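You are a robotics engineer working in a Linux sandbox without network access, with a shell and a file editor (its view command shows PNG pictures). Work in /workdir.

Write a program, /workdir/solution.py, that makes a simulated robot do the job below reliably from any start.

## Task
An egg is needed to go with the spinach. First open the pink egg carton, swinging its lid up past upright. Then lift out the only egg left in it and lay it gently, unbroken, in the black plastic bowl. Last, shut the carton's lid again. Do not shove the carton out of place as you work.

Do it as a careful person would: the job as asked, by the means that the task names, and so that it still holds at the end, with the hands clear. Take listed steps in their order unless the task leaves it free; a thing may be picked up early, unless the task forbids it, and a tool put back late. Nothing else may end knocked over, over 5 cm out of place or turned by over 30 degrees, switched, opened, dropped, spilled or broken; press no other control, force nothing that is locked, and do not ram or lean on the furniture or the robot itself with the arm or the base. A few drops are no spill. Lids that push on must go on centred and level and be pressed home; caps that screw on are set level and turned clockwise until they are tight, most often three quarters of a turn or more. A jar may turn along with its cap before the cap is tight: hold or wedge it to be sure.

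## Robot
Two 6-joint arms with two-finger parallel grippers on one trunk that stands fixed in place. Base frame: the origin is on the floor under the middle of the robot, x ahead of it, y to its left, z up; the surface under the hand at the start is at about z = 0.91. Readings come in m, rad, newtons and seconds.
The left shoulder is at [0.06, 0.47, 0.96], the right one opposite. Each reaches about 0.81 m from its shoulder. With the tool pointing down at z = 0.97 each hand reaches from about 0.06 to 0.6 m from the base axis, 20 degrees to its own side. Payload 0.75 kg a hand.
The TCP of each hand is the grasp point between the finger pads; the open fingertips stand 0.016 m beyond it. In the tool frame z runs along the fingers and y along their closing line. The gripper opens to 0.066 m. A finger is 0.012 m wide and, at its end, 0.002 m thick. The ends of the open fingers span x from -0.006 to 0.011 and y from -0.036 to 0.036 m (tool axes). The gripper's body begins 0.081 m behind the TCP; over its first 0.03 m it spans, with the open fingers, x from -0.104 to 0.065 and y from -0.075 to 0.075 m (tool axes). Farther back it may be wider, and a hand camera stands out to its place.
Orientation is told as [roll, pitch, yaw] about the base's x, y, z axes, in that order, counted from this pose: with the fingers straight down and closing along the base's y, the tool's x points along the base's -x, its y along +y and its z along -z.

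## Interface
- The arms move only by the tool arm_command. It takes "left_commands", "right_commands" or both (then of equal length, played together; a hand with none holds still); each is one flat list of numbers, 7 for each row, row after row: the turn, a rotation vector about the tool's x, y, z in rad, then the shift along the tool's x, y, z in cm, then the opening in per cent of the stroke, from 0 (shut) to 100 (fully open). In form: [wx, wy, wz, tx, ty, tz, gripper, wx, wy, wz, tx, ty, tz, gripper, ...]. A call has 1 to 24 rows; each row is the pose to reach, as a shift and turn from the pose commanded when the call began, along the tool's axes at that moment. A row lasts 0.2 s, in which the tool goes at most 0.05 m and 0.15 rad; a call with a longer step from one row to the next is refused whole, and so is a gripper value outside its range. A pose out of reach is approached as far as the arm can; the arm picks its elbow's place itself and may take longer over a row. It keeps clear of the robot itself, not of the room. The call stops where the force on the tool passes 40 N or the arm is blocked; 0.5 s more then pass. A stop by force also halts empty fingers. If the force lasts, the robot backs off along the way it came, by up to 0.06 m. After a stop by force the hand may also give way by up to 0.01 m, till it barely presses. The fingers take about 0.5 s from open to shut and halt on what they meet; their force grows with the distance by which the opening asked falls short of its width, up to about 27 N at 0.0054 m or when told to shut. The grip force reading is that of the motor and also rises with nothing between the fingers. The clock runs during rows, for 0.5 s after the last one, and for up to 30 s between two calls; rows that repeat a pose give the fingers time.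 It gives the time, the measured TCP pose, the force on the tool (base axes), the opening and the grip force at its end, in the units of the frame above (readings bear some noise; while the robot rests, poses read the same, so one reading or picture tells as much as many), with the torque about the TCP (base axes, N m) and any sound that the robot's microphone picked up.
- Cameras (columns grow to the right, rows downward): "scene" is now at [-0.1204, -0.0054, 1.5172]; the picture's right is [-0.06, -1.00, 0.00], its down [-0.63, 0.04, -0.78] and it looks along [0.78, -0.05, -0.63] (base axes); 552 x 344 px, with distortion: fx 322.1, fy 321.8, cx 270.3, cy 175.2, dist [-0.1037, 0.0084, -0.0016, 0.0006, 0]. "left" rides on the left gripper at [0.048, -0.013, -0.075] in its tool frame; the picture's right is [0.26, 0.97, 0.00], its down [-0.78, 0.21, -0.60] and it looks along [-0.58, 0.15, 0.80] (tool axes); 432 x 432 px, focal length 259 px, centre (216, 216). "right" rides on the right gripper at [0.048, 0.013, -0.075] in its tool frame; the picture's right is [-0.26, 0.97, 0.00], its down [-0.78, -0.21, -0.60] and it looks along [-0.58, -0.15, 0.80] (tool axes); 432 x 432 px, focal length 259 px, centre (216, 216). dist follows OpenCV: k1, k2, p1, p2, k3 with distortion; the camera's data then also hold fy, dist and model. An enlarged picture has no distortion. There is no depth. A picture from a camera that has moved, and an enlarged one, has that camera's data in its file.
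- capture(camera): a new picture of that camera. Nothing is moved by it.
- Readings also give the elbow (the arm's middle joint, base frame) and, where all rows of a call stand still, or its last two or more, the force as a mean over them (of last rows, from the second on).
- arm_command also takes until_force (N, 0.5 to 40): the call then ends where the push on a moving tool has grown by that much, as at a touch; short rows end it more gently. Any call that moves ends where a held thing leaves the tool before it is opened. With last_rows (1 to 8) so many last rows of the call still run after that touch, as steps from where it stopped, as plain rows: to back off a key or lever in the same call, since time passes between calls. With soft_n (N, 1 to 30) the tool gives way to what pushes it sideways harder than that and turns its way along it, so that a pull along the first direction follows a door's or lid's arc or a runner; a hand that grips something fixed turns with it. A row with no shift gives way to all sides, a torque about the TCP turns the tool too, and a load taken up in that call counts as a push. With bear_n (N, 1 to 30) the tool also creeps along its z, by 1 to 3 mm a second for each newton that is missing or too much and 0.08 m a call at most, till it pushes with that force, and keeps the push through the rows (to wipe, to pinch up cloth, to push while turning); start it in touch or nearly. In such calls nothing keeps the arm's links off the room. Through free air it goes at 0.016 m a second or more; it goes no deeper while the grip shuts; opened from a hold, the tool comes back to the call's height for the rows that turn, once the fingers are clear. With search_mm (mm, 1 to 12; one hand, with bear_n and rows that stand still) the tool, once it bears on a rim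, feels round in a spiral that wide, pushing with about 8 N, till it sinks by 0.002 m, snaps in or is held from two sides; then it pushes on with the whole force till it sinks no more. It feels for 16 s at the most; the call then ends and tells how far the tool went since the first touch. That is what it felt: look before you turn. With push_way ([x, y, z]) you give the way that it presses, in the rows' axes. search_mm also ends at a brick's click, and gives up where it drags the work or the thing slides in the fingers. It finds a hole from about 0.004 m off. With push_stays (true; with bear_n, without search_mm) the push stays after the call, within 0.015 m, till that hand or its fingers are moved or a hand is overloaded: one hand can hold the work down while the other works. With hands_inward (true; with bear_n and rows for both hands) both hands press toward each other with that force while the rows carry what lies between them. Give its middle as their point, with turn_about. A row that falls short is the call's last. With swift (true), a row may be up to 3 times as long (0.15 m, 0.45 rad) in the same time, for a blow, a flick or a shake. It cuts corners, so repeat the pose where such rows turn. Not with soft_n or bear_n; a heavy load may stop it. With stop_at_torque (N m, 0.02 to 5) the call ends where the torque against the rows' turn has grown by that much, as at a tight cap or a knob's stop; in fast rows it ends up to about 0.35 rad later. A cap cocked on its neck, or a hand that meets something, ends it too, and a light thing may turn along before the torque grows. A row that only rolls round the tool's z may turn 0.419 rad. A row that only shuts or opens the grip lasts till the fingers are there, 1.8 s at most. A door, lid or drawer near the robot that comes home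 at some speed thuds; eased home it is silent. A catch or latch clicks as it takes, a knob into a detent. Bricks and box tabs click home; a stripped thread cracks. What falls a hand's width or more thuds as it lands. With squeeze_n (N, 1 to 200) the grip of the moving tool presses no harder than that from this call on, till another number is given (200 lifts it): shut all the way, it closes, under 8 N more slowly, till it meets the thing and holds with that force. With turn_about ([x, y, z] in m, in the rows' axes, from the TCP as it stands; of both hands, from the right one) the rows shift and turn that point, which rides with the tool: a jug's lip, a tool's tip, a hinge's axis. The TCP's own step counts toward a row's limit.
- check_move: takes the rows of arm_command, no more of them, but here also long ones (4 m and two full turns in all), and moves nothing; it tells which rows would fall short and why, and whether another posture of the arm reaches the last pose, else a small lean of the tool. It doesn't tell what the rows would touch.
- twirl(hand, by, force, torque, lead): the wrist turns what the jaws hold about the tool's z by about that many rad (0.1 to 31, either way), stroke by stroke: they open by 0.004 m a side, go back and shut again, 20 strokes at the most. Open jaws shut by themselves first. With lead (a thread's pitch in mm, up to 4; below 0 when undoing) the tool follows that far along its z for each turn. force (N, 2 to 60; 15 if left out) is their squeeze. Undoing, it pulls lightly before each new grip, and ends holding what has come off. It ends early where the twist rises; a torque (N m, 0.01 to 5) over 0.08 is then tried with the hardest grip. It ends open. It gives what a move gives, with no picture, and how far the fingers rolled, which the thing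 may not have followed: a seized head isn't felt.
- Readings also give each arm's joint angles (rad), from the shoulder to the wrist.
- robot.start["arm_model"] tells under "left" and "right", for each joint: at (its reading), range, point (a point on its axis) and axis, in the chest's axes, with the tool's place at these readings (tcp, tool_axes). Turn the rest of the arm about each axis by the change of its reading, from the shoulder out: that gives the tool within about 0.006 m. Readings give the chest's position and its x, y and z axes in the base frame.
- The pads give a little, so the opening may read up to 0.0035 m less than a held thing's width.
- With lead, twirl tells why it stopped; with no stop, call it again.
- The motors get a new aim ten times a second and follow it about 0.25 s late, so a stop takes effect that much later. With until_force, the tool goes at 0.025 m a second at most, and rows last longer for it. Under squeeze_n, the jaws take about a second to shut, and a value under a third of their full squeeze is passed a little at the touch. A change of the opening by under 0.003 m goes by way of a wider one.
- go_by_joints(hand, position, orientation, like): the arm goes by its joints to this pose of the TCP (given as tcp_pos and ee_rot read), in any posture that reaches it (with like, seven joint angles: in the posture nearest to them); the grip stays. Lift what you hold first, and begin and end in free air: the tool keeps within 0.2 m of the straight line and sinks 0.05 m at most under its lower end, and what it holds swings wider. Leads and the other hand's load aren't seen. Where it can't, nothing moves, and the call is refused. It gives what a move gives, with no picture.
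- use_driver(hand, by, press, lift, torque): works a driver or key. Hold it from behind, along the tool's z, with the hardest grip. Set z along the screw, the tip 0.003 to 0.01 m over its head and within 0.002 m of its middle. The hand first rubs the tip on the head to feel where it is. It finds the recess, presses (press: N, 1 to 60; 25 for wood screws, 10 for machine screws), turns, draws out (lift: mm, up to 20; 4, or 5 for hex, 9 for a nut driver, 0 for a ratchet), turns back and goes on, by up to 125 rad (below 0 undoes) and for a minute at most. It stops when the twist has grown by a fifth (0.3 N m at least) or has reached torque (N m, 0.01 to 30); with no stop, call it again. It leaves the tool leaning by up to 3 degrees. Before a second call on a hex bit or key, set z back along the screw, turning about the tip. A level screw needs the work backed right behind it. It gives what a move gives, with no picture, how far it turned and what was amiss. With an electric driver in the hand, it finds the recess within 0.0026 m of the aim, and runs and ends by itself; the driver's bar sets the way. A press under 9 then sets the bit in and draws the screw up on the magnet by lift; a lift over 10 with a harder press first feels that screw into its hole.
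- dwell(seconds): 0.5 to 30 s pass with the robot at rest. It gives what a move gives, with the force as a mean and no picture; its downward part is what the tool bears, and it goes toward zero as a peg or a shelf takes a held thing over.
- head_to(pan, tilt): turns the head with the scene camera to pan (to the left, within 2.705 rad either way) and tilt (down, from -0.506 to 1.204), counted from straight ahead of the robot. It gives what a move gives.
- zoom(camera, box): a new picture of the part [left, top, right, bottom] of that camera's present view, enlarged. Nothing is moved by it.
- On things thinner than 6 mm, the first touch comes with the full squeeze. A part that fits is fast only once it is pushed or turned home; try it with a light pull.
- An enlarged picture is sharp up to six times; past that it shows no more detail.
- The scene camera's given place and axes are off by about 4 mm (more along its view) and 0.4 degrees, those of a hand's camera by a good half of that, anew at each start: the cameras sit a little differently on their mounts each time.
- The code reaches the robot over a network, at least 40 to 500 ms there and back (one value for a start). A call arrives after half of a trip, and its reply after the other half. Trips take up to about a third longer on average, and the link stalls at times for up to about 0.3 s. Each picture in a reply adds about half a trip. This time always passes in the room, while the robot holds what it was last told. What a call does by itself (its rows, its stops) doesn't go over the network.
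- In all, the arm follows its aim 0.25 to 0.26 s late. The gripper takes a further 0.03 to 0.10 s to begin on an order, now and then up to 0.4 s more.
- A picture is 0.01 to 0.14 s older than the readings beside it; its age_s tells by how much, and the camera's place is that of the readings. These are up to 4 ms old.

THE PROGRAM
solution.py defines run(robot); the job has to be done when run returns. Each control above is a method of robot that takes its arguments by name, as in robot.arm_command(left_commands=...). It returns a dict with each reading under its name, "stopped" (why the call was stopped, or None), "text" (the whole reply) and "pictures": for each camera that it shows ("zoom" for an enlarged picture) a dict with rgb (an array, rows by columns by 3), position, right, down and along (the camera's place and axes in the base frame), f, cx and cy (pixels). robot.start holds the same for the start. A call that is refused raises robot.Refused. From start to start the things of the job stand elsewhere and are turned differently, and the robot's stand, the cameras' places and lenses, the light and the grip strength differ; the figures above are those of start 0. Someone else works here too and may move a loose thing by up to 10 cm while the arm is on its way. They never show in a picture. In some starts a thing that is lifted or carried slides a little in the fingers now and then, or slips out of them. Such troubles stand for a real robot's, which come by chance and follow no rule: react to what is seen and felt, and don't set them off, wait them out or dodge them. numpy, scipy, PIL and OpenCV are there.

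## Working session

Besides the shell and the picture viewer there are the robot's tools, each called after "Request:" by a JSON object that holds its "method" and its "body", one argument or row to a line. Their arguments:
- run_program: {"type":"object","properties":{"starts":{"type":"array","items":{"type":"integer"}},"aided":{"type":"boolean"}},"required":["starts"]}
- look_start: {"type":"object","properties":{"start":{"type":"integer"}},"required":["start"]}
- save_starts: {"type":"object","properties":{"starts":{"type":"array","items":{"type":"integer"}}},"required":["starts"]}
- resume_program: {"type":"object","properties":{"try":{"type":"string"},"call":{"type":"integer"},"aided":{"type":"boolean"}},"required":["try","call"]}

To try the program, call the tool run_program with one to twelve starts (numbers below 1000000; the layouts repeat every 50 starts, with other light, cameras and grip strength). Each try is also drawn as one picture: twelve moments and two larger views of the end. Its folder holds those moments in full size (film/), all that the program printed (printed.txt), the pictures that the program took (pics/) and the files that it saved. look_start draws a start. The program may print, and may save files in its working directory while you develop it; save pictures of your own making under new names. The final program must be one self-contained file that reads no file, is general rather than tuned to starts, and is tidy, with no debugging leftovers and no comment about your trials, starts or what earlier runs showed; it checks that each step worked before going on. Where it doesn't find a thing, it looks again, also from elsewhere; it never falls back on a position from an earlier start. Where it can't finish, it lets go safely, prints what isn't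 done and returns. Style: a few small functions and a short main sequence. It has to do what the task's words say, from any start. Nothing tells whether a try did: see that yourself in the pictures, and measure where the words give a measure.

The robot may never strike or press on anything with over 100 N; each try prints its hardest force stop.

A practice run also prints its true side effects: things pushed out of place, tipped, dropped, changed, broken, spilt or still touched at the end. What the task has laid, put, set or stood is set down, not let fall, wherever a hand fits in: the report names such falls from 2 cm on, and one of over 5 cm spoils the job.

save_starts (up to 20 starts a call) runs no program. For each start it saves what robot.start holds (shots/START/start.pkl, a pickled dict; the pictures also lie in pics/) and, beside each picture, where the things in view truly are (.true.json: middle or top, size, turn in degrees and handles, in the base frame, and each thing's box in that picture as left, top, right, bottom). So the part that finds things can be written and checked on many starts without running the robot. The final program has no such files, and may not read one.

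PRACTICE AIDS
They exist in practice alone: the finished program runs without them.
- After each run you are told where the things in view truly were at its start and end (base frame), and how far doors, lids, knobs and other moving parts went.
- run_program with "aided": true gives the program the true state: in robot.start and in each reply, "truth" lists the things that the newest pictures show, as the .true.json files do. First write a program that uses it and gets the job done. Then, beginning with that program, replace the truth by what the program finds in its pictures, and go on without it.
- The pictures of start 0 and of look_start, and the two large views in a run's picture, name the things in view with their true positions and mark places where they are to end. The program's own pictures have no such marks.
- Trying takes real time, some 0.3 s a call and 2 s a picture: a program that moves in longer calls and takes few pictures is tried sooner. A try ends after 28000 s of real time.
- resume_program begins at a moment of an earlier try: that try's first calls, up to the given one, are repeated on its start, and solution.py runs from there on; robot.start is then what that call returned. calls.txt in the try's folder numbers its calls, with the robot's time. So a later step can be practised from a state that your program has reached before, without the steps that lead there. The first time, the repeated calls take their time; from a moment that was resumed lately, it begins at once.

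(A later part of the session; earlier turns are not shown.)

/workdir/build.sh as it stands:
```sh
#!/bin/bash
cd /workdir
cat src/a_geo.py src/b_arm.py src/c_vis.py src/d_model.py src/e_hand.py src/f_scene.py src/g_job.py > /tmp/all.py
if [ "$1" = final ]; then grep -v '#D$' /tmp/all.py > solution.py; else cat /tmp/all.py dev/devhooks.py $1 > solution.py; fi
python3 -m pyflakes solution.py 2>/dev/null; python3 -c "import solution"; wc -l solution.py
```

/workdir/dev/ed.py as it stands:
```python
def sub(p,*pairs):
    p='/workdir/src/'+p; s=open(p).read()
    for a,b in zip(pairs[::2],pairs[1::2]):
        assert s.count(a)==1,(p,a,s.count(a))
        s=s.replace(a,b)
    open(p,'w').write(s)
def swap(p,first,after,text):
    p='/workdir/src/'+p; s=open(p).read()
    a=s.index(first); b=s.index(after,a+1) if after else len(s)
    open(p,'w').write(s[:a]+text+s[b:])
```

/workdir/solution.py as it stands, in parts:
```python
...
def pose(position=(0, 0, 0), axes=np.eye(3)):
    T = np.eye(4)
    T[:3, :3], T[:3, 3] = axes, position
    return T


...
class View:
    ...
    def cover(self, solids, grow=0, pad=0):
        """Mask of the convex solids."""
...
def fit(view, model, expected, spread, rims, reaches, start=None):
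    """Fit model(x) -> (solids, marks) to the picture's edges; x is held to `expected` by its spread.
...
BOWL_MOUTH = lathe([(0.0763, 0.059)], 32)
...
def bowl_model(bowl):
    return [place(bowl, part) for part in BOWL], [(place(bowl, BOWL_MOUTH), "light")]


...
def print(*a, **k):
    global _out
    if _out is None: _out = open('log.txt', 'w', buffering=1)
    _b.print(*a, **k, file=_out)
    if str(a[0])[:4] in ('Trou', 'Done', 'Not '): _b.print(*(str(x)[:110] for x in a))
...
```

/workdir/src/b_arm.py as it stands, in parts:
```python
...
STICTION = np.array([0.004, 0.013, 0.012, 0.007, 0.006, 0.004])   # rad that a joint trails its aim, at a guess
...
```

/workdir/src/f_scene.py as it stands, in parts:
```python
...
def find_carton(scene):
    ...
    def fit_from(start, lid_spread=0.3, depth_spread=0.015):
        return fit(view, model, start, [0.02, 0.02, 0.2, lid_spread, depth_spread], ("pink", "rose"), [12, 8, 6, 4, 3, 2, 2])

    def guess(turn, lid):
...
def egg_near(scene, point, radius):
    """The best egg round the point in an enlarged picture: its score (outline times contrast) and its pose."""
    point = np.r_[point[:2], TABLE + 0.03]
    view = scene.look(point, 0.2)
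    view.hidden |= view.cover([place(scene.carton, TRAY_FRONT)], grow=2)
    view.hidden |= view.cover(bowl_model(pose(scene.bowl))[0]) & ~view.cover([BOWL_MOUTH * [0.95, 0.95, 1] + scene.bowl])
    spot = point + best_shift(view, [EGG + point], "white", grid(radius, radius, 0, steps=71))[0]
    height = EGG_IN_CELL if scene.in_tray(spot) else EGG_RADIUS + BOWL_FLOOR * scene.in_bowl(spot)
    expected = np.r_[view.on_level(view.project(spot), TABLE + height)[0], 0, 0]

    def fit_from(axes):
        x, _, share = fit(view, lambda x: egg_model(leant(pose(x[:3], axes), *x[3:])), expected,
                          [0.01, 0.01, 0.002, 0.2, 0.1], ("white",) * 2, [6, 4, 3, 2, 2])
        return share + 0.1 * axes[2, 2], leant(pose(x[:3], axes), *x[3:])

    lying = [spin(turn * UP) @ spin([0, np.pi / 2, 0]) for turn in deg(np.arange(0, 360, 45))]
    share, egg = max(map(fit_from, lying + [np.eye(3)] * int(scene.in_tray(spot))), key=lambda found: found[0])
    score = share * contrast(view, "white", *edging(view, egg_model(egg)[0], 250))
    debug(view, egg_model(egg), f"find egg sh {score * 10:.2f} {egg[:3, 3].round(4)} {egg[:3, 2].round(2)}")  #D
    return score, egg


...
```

Request:
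{"method": "run_program", "body": {
  "starts": [21,136,8387,18014,13008,41033,42011,43022],
  "aided": true
}}

```text
start 21: the program ran to its end; ended at 201 s after 94 calls; force stops 0; side effects: none; picture: runs/039_start21/film.png
truly, at the start (base frame, m): egg carton lid middle [0.453, -0.02, 0.979], turned to 6.8 degrees (shut 0.0, open 165.0); egg middle [0.426, 0.004, 0.945], turned -140.0 degrees; black plastic bowl middle [0.345, 0.277, 0.939], turned -171.0 degrees; egg carton middle [0.45, -0.02, 0.93], turned -90.0 degrees; spinach leaf middle [0.593, -0.329, 0.977], turned -42.0 degrees; spinach leaf middle [0.617, -0.308, 0.973], turned 107.0 degrees; spinach leaf middle [0.589, -0.34, 0.971], turned -47.0 degrees; spinach leaf middle [0.572, -0.367, 0.979], turned 10.0 degrees; spinach leaf middle [0.618, -0.315, 0.975], turned 104.0 degrees
truly, at the end (base frame, m): egg carton lid middle [0.455, -0.026, 0.973], turned to -0.0 degrees (shut 0.0, open 165.0); egg middle [0.373, 0.255, 0.935], turned -124.0 degrees; black plastic bowl middle [0.348, 0.275, 0.939], turned -171.0 degrees; spinach leaf middle [0.58, -0.412, 0.974], turned -140.0 degrees; spinach leaf middle [0.579, -0.38, 0.98], turned -169.0 degrees; spinach leaf middle [0.572, -0.367, 0.979], turned 10.0 degrees; spinach leaf middle [0.604, -0.44, 0.972], turned -126.0 degrees; spinach leaf middle [0.612, -0.436, 0.973], turned -133.0 degrees; spinach leaf middle [0.589, -0.34, 0.971], turned -47.0 degrees; spinach leaf middle [0.593, -0.329, 0.977], turned -42.0 degrees; spinach leaf middle [0.635, -0.4, 0.987], turned 29.0 degrees; spinach leaf middle [0.636, -0.397, 0.982], turned 121.0 degrees; spinach leaf middle [0.6, -0.323, 0.964], turned 161.0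 degrees; spinach leaf middle [0.596, 0.472, 0.918], turned -69.0 degrees; spinach leaf middle [0.636, -0.382, 0.98], turned -57.0 degrees; spinach leaf middle [0.644, -0.455, 0.967], turned 107.0 degrees
truly, parts that move: egg carton lid turns from 0 (shut) to 165 (open) degrees: 6.8 at the start, -0 to 103.8 on the way, -0 at the end; seasoning jar flip lid turns from 0 (shut) to 150 (open) degrees: -0 at the start, -0 to -0 on the way, -0 at the end
Done: the egg lies in the bowl and the carton is shut.

start 136: the program ran to its end; ended at 240 s after 100 calls; force stops 0; side effects: none; picture: runs/039_start136/film.png
truly, at the start (base frame, m): egg carton lid middle [0.503, -0.22, 0.979], turned to 6.8 degrees (shut 0.0, open 165.0); black plastic bowl middle [0.351, -0.043, 0.939], turned -173.0 degrees; egg carton middle [0.5, -0.22, 0.93], turned -90.0 degrees; spinach leaf middle [0.643, -0.529, 0.977], turned -42.0 degrees
truly, at the end (base frame, m): egg carton lid middle [0.496, -0.213, 0.973], turned to -0.0 degrees (shut 0.0, open 165.0); egg middle [0.363, -0.009, 0.934], turned -1.0 degrees; black plastic bowl middle [0.352, -0.039, 0.939], turned -173.0 degrees; spinach leaf middle [0.622, -0.567, 0.979], turned 10.0 degrees; spinach leaf middle [0.629, -0.58, 0.98], turned -169.0 degrees; spinach leaf middle [0.639, -0.54, 0.971], turned -47.0 degrees; spinach leaf middle [0.643, -0.529, 0.977], turned -42.0 degrees; egg carton middle [0.496, -0.213, 0.93], turned -88.0 degrees; spinach leaf middle [0.63, -0.612, 0.974], turned -140.0 degrees; spinach leaf middle [0.667, -0.508, 0.973], turned 107.0 degrees; spinach leaf middle [0.668, -0.515, 0.975], turned 104.0 degrees; spinach leaf middle [0.642, -0.624,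 0.967], turned -154.0 degrees; spinach leaf middle [0.654, -0.64, 0.972], turned -126.0 degrees; spinach leaf middle [0.679, -0.564, 0.971], turned -22.0 degrees; spinach leaf middle [0.662, -0.636, 0.973], turned -133.0 degrees; spinach leaf middle [0.686, -0.597, 0.982], turned 121.0 degrees
truly, parts that move: egg carton lid turns from 0 (shut) to 165 (open) degrees: 6.8 at the start, -0 to 105.5 on the way, -0 at the end; seasoning jar flip lid turns from 0 (shut) to 150 (open) degrees: -0 at the start, -0 to -0 on the way, -0 at the end
Done: the egg lies in the bowl and the carton is shut.

start 8387: the program ran to its end; ended at 228 s after 116 calls; force stops 0; side effects: none; picture: runs/039_start8387/film.png
truly, at the start (base frame, m): egg carton lid middle [0.553, -0.17, 0.979], turned to 6.8 degrees (shut 0.0, open 165.0); black plastic bowl middle [0.488, 0.176, 0.939], turned -74.0 degrees; egg carton middle [0.55, -0.17, 0.93], turned -90.0 degrees
truly, at the end (base frame, m): egg carton lid middle [0.55, -0.17, 0.973], turned to -0.0 degrees (shut 0.0, open 165.0); egg middle [0.489, 0.184, 0.934], turned -108.0 degrees; black plastic bowl middle [0.49, 0.174, 0.939], turned -74.0 degrees; spinach leaf middle [0.672, -0.517, 0.979], turned 10.0 degrees; spinach leaf middle [0.679, -0.531, 0.98], turned -169.0 degrees; spinach leaf middle [0.68, -0.562, 0.974], turned -140.0 degrees; spinach leaf middle [0.689, -0.49, 0.971], turned -47.0 degrees; spinach leaf middle [0.693, -0.48, 0.977], turned -42.0 degrees
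truly, parts that move: egg carton lid turns from 0 (shut) to 165 (open) degrees: 6.8 at the start, -0 to 103.2 on the way, -0 at the end; seasoning jar flip lid turns from 0 (shut) to 150 (open) degrees: -0 at the start, -0 to -0 on the way, -0 at the end
Done: the egg lies in the bowl and the carton is shut.

start 18014: the program ran to its end; ended at 253 s after 109 calls; force stops 0; side effects: none; picture: runs/039_start18014/film.png
truly, at the start (base frame, m): egg carton lid middle [0.603, -0.17, 0.979], turned to 6.8 degrees (shut 0.0, open 165.0); black plastic bowl middle [0.488, 0.216, 0.939], turned 168.0 degrees; egg carton middle [0.6, -0.17, 0.93], turned -90.0 degrees
truly, at the end (base frame, m): egg carton lid middle [0.596, -0.17, 0.973], turned to -0.0 degrees (shut 0.0, open 165.0); egg middle [0.481, 0.21, 0.935], turned -78.0 degrees; black plastic bowl middle [0.488, 0.216, 0.939], turned 168.0 degrees
truly, parts that move: egg carton lid turns from 0 (shut) to 165 (open) degrees: 6.8 at the start, -0 to 104.5 on the way, -0 at the end; seasoning jar flip lid turns from 0 (shut) to 150 (open) degrees: -0 at the start, -0 to -0 on the way, -0 at the end
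Done: the egg lies in the bowl and the carton is shut.

start 13008: the program ran to its end; ended at 244 s after 125 calls; force stops 0; side effects: none; picture: runs/039_start13008/film.png
truly, at the start (base frame, m): egg carton lid middle [0.653, -0.22, 0.979], turned to 6.8 degrees (shut 0.0, open 165.0); black plastic bowl middle [0.5, 0.108, 0.939], turned -2.0 degrees; egg carton middle [0.65, -0.22, 0.93], turned -90.0 degrees
truly, at the end (base frame, m): egg carton lid middle [0.648, -0.219, 0.973], turned to -0.0 degrees (shut 0.0, open 165.0); egg middle [0.502, 0.102, 0.933], turned -119.0 degrees; black plastic bowl middle [0.5, 0.108, 0.939], turned -2.0 degrees
truly, parts that move: egg carton lid turns from 0 (shut) to 165 (open) degrees: 6.8 at the start, -0 to 104.8 on the way, -0 at the end; seasoning jar flip lid turns from 0 (shut) to 150 (open) degrees: -0 at the start, -0 to -0 on the way, -0 at the end
Done: the egg lies in the bowl and the carton is shut.

start 41033: the program ran to its end; ended at 246 s after 119 calls; force stops 0; side effects: none; picture: runs/039_start41033/film.png
truly, at the start (base frame, m): egg carton lid middle [0.503, -0.17, 0.979], turned to 6.8 degrees (shut 0.0, open 165.0); black plastic bowl middle [0.398, 0.159, 0.939], turned 150.0 degrees; spinach leaf middle [0.646, 0.322, 0.918], turned -69.0 degrees
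truly, at the end (base frame, m): egg carton lid middle [0.506, -0.174, 0.973], turned to -0.0 degrees (shut 0.0, open 165.0); egg middle [0.399, 0.164, 0.934], turned -127.0 degrees; black plastic bowl middle [0.398, 0.159, 0.939], turned 150.0 degrees; spinach leaf middle [0.622, -0.517, 0.979], turned 10.0 degrees; spinach leaf middle [0.629, -0.53, 0.98], turned -169.0 degrees; spinach leaf middle [0.639, -0.49, 0.971], turned -47.0 degrees; spinach leaf middle [0.63, -0.562, 0.974], turned -140.0 degrees; spinach leaf middle [0.643, -0.479, 0.977], turned -42.0 degrees; spinach leaf middle [0.667, -0.458, 0.973], turned 107.0 degrees; spinach leaf middle [0.668, -0.465, 0.975], turned 104.0 degrees; spinach leaf middle [0.654, -0.59, 0.972], turned -126.0 degrees; spinach leaf middle [0.662, -0.586, 0.973], turned -133.0 degrees; spinach leaf middle [0.679, -0.514, 0.971], turned -22.0 degrees; egg carton middle [0.506, -0.174, 0.93], turned -91.0 degrees; spinach leaf middle [0.686, -0.547, 0.982], turned 121.0 degrees; spinach leaf middle [0.685, -0.55, 0.987], turned 29.0 degrees
truly, parts that move: egg carton lid turns from 0 (shut) to 165 (open) degrees: 6.8 at the start, -0 to 101.7 on the way, -0 at the end; seasoning jar flip lid turns from 0 (shut) to 150 (open) degrees: -0 at the start, -0 to -0 on the way, -0 at the end
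Done: the egg lies in the bowl and the carton is shut.

start 42011: the program ran to its end; ended at 221 s after 113 calls; force stops 0; side effects: none; picture: runs/039_start42011/film.png
truly, at the start (base frame, m): egg carton lid middle [0.603, -0.17, 0.979], turned to 6.8 degrees (shut 0.0, open 165.0); black plastic bowl middle [0.49, 0.187, 0.939], turned -71.0 degrees; egg carton middle [0.6, -0.17, 0.93], turned -90.0 degrees
truly, at the end (base frame, m): egg carton lid middle [0.598, -0.167, 0.973], turned to -0.0 degrees (shut 0.0, open 165.0); egg middle [0.49, 0.185, 0.933], turned -106.0 degrees; black plastic bowl middle [0.49, 0.187, 0.939], turned -71.0 degrees
truly, parts that move: egg carton lid turns from 0 (shut) to 165 (open) degrees: 6.8 at the start, -0 to 104.6 on the way, -0 at the end; seasoning jar flip lid turns from 0 (shut) to 150 (open) degrees: -0 at the start, -0 to -0 on the way, -0 at the end
Done: the egg lies in the bowl and the carton is shut.

start 43022: the program ran to its end; ended at 246 s after 112 calls; force stops 0; side effects: none; picture: runs/039_start43022/film.png
truly, at the start (base frame, m): egg carton lid middle [0.503, -0.12, 0.979], turned to 6.8 degrees (shut 0.0, open 165.0); black plastic bowl middle [0.529, 0.131, 0.939], turned -16.0 degrees; egg carton middle [0.5, -0.12, 0.93], turned -90.0 degrees
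truly, at the end (base frame, m): egg carton lid middle [0.499, -0.117, 0.973], turned to -0.0 degrees (shut 0.0, open 165.0); egg middle [0.543, 0.132, 0.934], turned -110.0 degrees; black plastic bowl middle [0.529, 0.131, 0.939], turned -16.0 degrees; spinach leaf middle [0.622, -0.467, 0.979], turned 10.0 degrees; spinach leaf middle [0.629, -0.48, 0.98], turned -169.0 degrees; spinach leaf middle [0.63, -0.512, 0.974], turned -140.0 degrees; spinach leaf middle [0.639, -0.44, 0.971], turned -47.0 degrees; spinach leaf middle [0.643, -0.429, 0.977], turned -42.0 degrees; spinach leaf middle [0.654, -0.54, 0.972], turned -126.0 degrees; spinach leaf middle [0.662, -0.536, 0.973], turned -133.0 degrees; spinach leaf middle [0.668, -0.415, 0.975], turned 104.0 degrees; spinach leaf middle [0.667, -0.408, 0.973], turned 107.0 degrees; spinach leaf middle [0.686, -0.497, 0.982], turned 121.0 degrees; spinach leaf middle [0.685, -0.5, 0.987], turned 29.0 degrees; spinach leaf middle [0.679, -0.464, 0.971], turned -22.0 degrees; spinach leaf middle [0.686, -0.482, 0.98], turned -57.0 degrees
truly, parts that move: egg carton lid turns from 0 (shut) to 165 (open) degrees: 6.8 at the start, -0 to 104.3 on the way, -0 at the end; seasoning jar flip lid turns from 0 (shut) to 150 (open) degrees: -0 at the start, -0 to -0 on the way, -0 at the end
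Done: the egg lies in the bowl and the carton is shut.
```

```bash
cd /workdir && python3 dev/su.py 039; ./build.sh final; grep -nE 'tell|debug|save\(|trails|moved\(|shares|truth|#D|open\(' solution.py; awk 'length>120{print FILENAME": "FNR": "length}' solution.py; sed -n 1,255p solution.py
```

```text
039_start13008 | ct open+0,+0 grip+1,+0 grip+1,-2 pinc-2,-2 turn-2,+1 pres-3,+1 | lid 104.7 96.5 57.7 -0.0 | gap 0.0409 0.0433 | F30 str0.576 | ease r0.26 r0.31 r0.36 l0.31 r0.12 r0.24 | c0.58 | e0.76 | b0.77 | fc0.88 fb0.82 fe2.40/0.83 | lay 0.934@96
039_start136 | ct open+0,+0 grip+1,+0 pinc+2,+0 turn-5,+7 pres-4,+7 | lid 105.2 104.7 60.5 -0.0 | gap 0.0408 | F19 str0.536 | ease r0.24 r0.71 r0.33 r0.13 r0.22 | c0.74 | e1.00 | b0.95 | fc0.80 fb0.16 fe2.07/1.75 | lay 0.942@5
039_start18014 | ct open+0,+0 grip+2,+0 grip-1,-3 pinc-1,-2 turn-4,+0 pres-4,+0 | lid 104.3 102.9 58.8 -0.0 | gap 0.0389 0.0424 | F27 str0.557 | ease r0.34 r0.36 r0.56 l0.57 r0.33 r0.3 | c0.81 | e0.81 | b0.82 | fc0.84 fb0.74 fe1.75/0.77 | lay 0.933@108
039_start21 | ct open+1,+0 grip+3,-3 pinc+5,-4 turn+4,-6 pres+5,-6 | lid 103.4 103.6 60.8 -0.0 | gap 0.0402 | F29 str0.562 | ease r0.63 l0.3 l0.78 r0.6 r0.63 | c0.73 | e1.00 | b0.99 | fc0.88 fb0.69 fe1.95/0.47 | lay 0.942@14
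039_start41033 | ct open+1,+0 grip+2,+0 grip+2,-1 pinc+2,-1 turn+5,-5 pres+6,-4 | lid 101.4 100.7 60.6 -0.0 | gap 0.0407 0.0407 | F24 str0.534 | ease r0.31 r0.36 r0.56 l0.81 r0.29 r0.4 | c0.75 | e0.77 | b0.88 | fc0.77 fb0.75 fe1.48/1.05 | lay 0.934@108
039_start42011 | ct open+1,+0 grip+2,+0 grip+0,-2 pinc+0,-2 turn-2,+3 pres-2,+3 | lid 104.2 101.4 60.0 -0.0 | gap 0.0388 0.0434 | F30 str0.560 | ease r0.31 r0.32 r0.47 l0.38 r0.32 r0.31 | c0.80 | e0.80 | b0.91 | fc0.89 fb0.78 fe1.85/0.75 | lay 0.933@105
039_start43022 | ct open+1,+0 grip+2,+0 grip+2,-1 pinc+3,-1 turn-2,+3 pres-1,+3 | lid 104.0 103.8 60.3 -0.0 | gap 0.0405 0.0411 | F26 str0.548 | ease r0.4 r0.31 r0.52 l0.49 r0.36 r0.43 | c0.68 | e0.78 | b0.83 | fc0.88 fb0.58 fe1.91/0.98 | lay 0.935@89
039_start8387 | ct open+1,+0 grip+2,+0 grip+2,-1 pinc+1,-1 turn+0,+0 pres+0,+0 | lid 102.8 102.8 59.9 -0.0 | gap 0.0407 0.0411 | F20 str0.550 | ease r0.27 r0.28 r0.64 l0.34 r0.36 r0.32 | c0.76 | e0.89 | b0.64 | fc0.81 fb0.10 fe1.74/1.40 | lay 0.933@106
1090 solution.py
74:STICTION = np.array([0.004, 0.013, 0.012, 0.007, 0.006, 0.004])   # rad that a joint trails its aim, at a guess
201:        """Pass through postures at `speed` metres a row, each joint's aim leading it by as much as it trails."""
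638:    def is_open(self):
658:    Its known size also tells how far the head camera sits off along its view.
1035:def lid_is_open(scene):
1037:    return scene.is_open()
solution.py: 212: 122
solution.py: 670: 125
solution.py: 721: 121
"""Open the egg carton, lay its egg in the black bowl and shut the carton again.

The arms read their poses some degrees wrong, so every close move is aimed by fitting a
model of the thing to the hand camera's picture; each fit also teaches the arm its error.
"""
import itertools

import cv2
import numpy as np
from scipy.ndimage import gaussian_filter, map_coordinates
from scipy.spatial.transform import Rotation

TABLE = 0.91
UP = np.array([0.0, 0.0, 1.0])
deg = np.radians
norm = np.linalg.norm


class Trouble(Exception):
    """A step that could not be done."""


# ---------------------------------------------------------------- poses

def spin(vector):
    return Rotation.from_rotvec(vector).as_matrix()


def pose(position=(0, 0, 0), axes=np.eye(3)):
    T = np.eye(4)
    T[:3, :3], T[:3, 3] = axes, position
    return T


def place(T, points):
    return np.asarray(points) @ T[:3, :3].T + T[:3, 3]


def nudged(T, twist):
    """T turned about its own origin by twist[:3] and shifted by twist[3:] (base axes)."""
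    return pose(T[:3, 3] + twist[3:6], spin(twist[:3]) @ T[:3, :3])


def shifted(T, shift):
    return pose(T[:3, 3] + shift, T[:3, :3])


def twist_to(A, B):
    return np.r_[Rotation.from_matrix(B[:3, :3] @ A[:3, :3].T).as_rotvec(), B[:3, 3] - A[:3, 3]]


def tool_axes(heading, tilt, roll=0.0):
    """Fingers tilted from straight down towards a heading, then rolled about themselves."""
    return spin(heading * UP) @ spin([0, -tilt, 0]) @ np.diag([-1.0, 1.0, -1.0]) @ spin(roll * UP)


def grid(*spans, steps=13):
    """Evenly spaced offsets of up to each span either way."""
    return np.array(list(itertools.product(*[np.linspace(-span, span, steps if span else 1) for span in spans])))


def box(low, high):
    return np.array(list(itertools.product(*zip(low, high))))


def tool_at(point, axes, offset):
    """The tool pose that brings the point `offset` of the tool to `point`."""
    return pose(point - axes @ offset, axes)


# ---------------------------------------------------------------- arms

JOINTS = [0, 1, 3, 4, 5, 6]
STICTION = np.array([0.004, 0.013, 0.012, 0.007, 0.006, 0.004])   # rad that a joint trails its aim, at a guess
ZERO_ERROR = deg([1.0, 1.5, 1.5, 3.0, 3.0, 2.0])                  # spread of a joint's zero
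FLEX_ERROR = deg([0.2, 0.3, 0.4, 0.6, 0.6, 0.5])                  # ... and of its change with posture
AGEING = np.diag([0.002] * 3 + [0.0006] * 3) ** 2                 # doubt that each newer sighting adds
AS_LENGTH = np.array([0.2, 0.2, 0.2, 1, 1, 1])                    # weighs a twist's turn against its shift
PARKED = np.array([0.0, -0.35, 1.55, 0.0, 1.9, 0.0])
STROKE = 0.066

# A finger's corners in tool axes, y counted outward from the jaws' gap.
FINGER = np.array([[8.2, 0, 16.6], [-1.8, 0, 16.7], [1.7, 2, -1.2], [-27, 6.9, -55], [19, 7.1, -42],
                   [11, 6.8, -48], [-17.8, 7, -58], [9.1, 3.7, 12], [16.7, 19.3, -25],
                   [25, 32, -58], [-29, 32, -58]]) / 1000
FINGER_EDGES = np.array([[0, 1], [1, 3], [0, 4], [2, 5], [2, 6], [7, 8]])


def fingers(gap):
    return [(FINGER + [0, gap / 2, 0]) * [1, side, 1] for side in (-1, 1)]


class Arm:
    """One arm, moved by true tool poses: it allows for joint friction and its learnt error."""

    def __init__(self, robot, side):
        self.robot, self.side = robot, side
        model = robot.start["arm_model"][side]
        chest = np.array(robot.start["chest position"])
        self.zero, self.limits, self.axes, self.pivots = (
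            np.array(model[key], float)[JOINTS] for key in ("at", "range", "axis", "point"))
        self.pivots += chest
        self.axes /= norm(self.axes, axis=1)[:, None]
        self.rest = pose(model["tcp"] + chest, Rotation.from_matrix(np.transpose(model["tool_axes"])).as_matrix())
        self.shoulder = self.pivots[1]
        self.sign = np.sign(self.shoulder[1])
        self.sightings, self.weights = [], []
        self.astray = True                                 # no sighting yet, or the last one failed
        self.mount = self.tint = None                      # its camera's pose on the tool, and colour cast
        self.opening = 100.0
        self.take(robot.start)
        self.aim = self.q.copy()
        self.trail = np.array([-STICTION, STICTION])       # as learnt, turning either way

    def take(self, reply):
        self.q = np.array(reply[self.side + "_joint angles"])[JOINTS]
        self.gap = reply[self.side + "_finger_gap"]
        self.reply = reply

    def chain(self, q):
        """The tool pose as the motors read it, its Jacobian, and the joints' places."""
        R, t, axes, pivots = np.eye(3), np.zeros(3), [], []
        for turn, axis, pivot in zip(spin(self.axes * (q - self.zero)[:, None]), self.axes, self.pivots):
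            axes.append(R @ axis)
            pivots.append(R @ pivot + t)
            R, t = R @ turn, t + R @ (pivot - turn @ pivot)
        T = pose(t, R) @ self.rest
        return T, np.hstack([axes, np.cross(axes, T[:3, 3] - pivots)]).T, np.array(pivots)

    def solids(self):
        """Roomy convex stand-ins for the links and the hand."""
        joints, cube = self.chain(self.q)[2], box([-0.04] * 3, [0.04] * 3)
        hand = [box([-0.11, -0.085, -0.13], [0.07, 0.085, -0.06]), box([-0.05, -0.05, -0.23], [0.05, 0.05, -0.1])]
        return ([np.vstack([cube + joints[a], cube + joints[b]]) for a, b in ((1, 2), (2, 4))]
                + [place(self.true(), part) for part in hand + fingers(self.gap)])

    @staticmethod
    def kinship(q1, J1, q2, J2):
        """Covariance of the tool's errors in two postures."""
        near = np.exp(-np.sum((q1 - q2) ** 2) / 0.7)
        return J1 * (ZERO_ERROR ** 2 + FLEX_ERROR ** 2 * near) @ J2.T + np.diag([0, 0, 0, 1, 1, 0.2]) * 0.005 ** 2

    def true(self, q=None):
        q = self.q if q is None else q
        T, J, _ = self.chain(q)
        error = sum((self.kinship(q, J, *seen[:2]) @ w for seen, w in zip(self.sightings, self.weights)), np.zeros(6))
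        return nudged(T, error)

    def learn(self, T, covariance):
        """Note that the tool truly is at T now; a big surprise casts doubt on the older sightings."""
        read, J, _ = self.chain(self.q)
        surprise = twist_to(self.true(), T)
        doubt = AGEING + np.outer(surprise, surprise) * (norm(surprise * AS_LENGTH) > 0.012)
        self.sightings = [(*seen, noise + doubt) for *seen, noise in self.sightings[-15:]]
        self.sightings.append((self.q, J, twist_to(read, T), covariance + AGEING))
        K = np.block([[self.kinship(*a[:2], *b[:2]) + (a[3] if a is b else 0) for b in self.sightings]
                      for a in self.sightings])
        self.weights = np.linalg.solve(K, np.concatenate([s[2] for s in self.sightings])).reshape(-1, 6)

    def solve(self, T, q=PARKED):
        """Joint readings, near q, at which the tool truly is at T; None if there are none."""
        for _ in range(40):
            miss = twist_to(self.true(q), T) * AS_LENGTH
            if norm(miss) < 1e-4:
                return q
            J = self.chain(q)[1] * AS_LENGTH[:, None]
            step = np.linalg.solve(J.T @ J + (1e-6 + 0.05 * miss @ miss) * np.eye(6), J.T @ miss)
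            q = np.clip(q + step * min(1, 0.5 / norm(step)), *self.limits.T)
        return None

    def ease(self, *targets):
        """How far all these poses keep from full stretch, a straight wrist and the joints' stops; below 0: too near."""
        q, margins = PARKED, []
        for target in targets:
            q = self.solve(target, q)
            if q is None:
                return -1.0
            stretch = norm(self.chain(q)[2][4] - self.shoulder)
            margins += [(0.59 - stretch) * 10, q[4] - 0.25, np.abs(q[:, None] - self.limits).min() - 0.05]
        return min(margins)

    def send(self, aims, opening=None, **options):
        """Play joint aims as rows of arm_command."""
        self.opening = self.opening if opening is None else opening
        for first in range(0, len(aims), 24):
            back, rows = np.linalg.inv(self.chain(self.aim)[0]), []
            for self.aim in aims[first:first + 24]:
                step = twist_to(np.eye(4), back @ self.chain(self.aim)[0])
                rows += [*step[:3], *100 * step[3:], self.opening]
            self.take(self.robot.arm_command(**{self.side + "_commands": [float(x) for x in rows]}, **options))
            if self.reply["stopped"]:
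                self.aim = self.q.copy()
                raise Trouble(f"the {self.side} arm was stopped: {self.reply['stopped']}")

    def steps(self, start, end, speed):
        gone = twist_to(self.chain(start)[0], self.chain(end)[0])
        rows = int(max(norm(gone[3:]) / speed, norm(gone[:3]) / 0.1, np.abs(end - start).max() / 0.12)) + 1
        return list(np.linspace(start, end, rows + 1)[1:])

    def follow(self, postures, speed, learning=0.6):
        """Pass through postures at `speed` metres a row, each joint's aim leading it by as much as it trails."""
        aims, q, lead, ways = [self.aim], self.q, self.aim - self.q, np.zeros((2, 6))
        for goal in postures:
            push = np.clip(np.array([q - goal, goal - q]) / 0.003, 0, 1)
            lead = lead + np.sum(push * (self.trail - lead), 0)
            ways = push + ways * (1 - push.sum(0))
            if np.abs(q + lead - aims[-1]).max() > 0.006:
                aims += self.steps(aims[-1], q + lead, 0.04)
            aims += self.steps(aims[-1], goal + lead, speed)
            q = goal
        self.send(aims[1:] + aims[-1:])
        self.trail = np.clip(self.trail + learning * ways * (self.aim - self.q - self.trail), -4 * STICTION, 4 * STICTION)

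    def line(self, targets):
        """Postures along straight lines through tool poses."""
        q, T, postures = self.q, self.true(), []
        for target in targets:
            way = twist_to(T, target)
            n = int(max(norm(way[3:]) / 0.02, norm(way[:3]) / 0.09)) + 1
            for k in range(1, n + 1):
                q = self.solve(nudged(T, way * k / n), q)
                if q is None:
                    raise Trouble(f"the {self.side} arm cannot reach {target[:3, 3].round(2)}")
                postures.append(q)
            T = target
        return postures

    def go(self, *targets, speed=0.025, within=None):
        """Move straight through true tool poses; with `within`, creep on until the last is met that closely."""
        for _ in range(8):
            self.follow(self.line(targets), speed)
            targets = targets[-1:]
            if within is None or norm(self.true()[:3, 3] - targets[0][:3, 3]) < within:
                return

    def swing(self, goal):
        """Move through free air to a posture, joint by joint."""
        if goal is None:
            raise Trouble(f"the {self.side} arm cannot get there")
        steps = int(np.abs(goal - self.q).max() / 0.06)
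        if steps:
            self.follow(list(np.linspace(self.q, goal, steps + 2)[1:]), 0.04, learning=0)

    def grip(self, opening, rows=3, **options):
        self.send([self.aim] * rows, opening, **options)


# ---------------------------------------------------------------- pictures

FAINT = 0.02        # the least step in a map that counts as an edge


class View:
    """A picture with its camera; `at` is the camera's pose (x right, y down, z along)."""
```

```bash
cd /workdir && sed -n '212p;670p;721p' solution.py && python3 - <<'EOF'
import sys; sys.path.insert(0,'dev')
from ed import *
sub('b_arm.py','''        self.trail = np.clip(self.trail + learning * ways * (self.aim - self.q - self.trail), -4 * STICTION, 4 * STICTION)
''','''        self.trail += learning * ways * (self.aim - self.q - self.trail)
        self.trail = np.clip(self.trail, -4 * STICTION, 4 * STICTION)
''')
sub('f_scene.py','''        return fit(view, model, start, [0.02, 0.02, 0.2, lid_spread, depth_spread], ("pink", "rose"), [12, 8, 6, 4, 3, 2, 2])
''','''        spread = [0.02, 0.02, 0.2, lid_spread, depth_spread]
        return fit(view, model, start, spread, ("pink", "rose"), [12, 8, 6, 4, 3, 2, 2])
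''')
sub('f_scene.py','''    view.hidden |= view.cover(bowl_model(pose(scene.bowl))[0]) & ~view.cover([BOWL_MOUTH * [0.95, 0.95, 1] + scene.bowl])
''','''    mouth = BOWL_MOUTH * [0.95, 0.95, 1] + scene.bowl
    view.hidden |= view.cover(bowl_model(pose(scene.bowl))[0]) & ~view.cover([mouth])
''')
EOF
./build.sh final; awk 'length>120{print FILENAME": "FNR": "length}' solution.py; cp solution.py dev/final_v2.py; python3 - <<'EOF'
import ast,re
src=open('/workdir/solution.py').read(); t=ast.parse(src)
names=set()
for n in t.body:
    if isinstance(n,(ast.FunctionDef,ast.ClassDef)): names.add(n.name)
    if isinstance(n,ast.ClassDef):
        names|={m.name for m in n.body if isinstance(m,ast.FunctionDef)}
    if isinstance(n,ast.Assign):
        for x in ast.walk(n.targets[0]):
            if isinstance(x,ast.Name): names.add(x.id)
print('used once:',[n for n in names if len(re.findall(r'\b'+n+r'\b',src))<2])
EOF
grep -n "print" solution.py
```

```text
        self.trail = np.clip(self.trail + learning * ways * (self.aim - self.q - self.trail), -4 * STICTION, 4 * STICTION)
        return fit(view, model, start, [0.02, 0.02, 0.2, lid_spread, depth_spread], ("pink", "rose"), [12, 8, 6, 4, 3, 2, 2])
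    view.hidden |= view.cover(bowl_model(pose(scene.bowl))[0]) & ~view.cover([BOWL_MOUTH * [0.95, 0.95, 1] + scene.bowl])
1093 solution.py
used once: []
1070:            print("Trouble:", trouble)
1083:        print("Trouble:", trouble)
1091:            print("Not done:", "; ".join(name for name, *_ in STEPS[k:]))
1093:    print("Done: the egg lies in the bowl and the carton is shut.")
```

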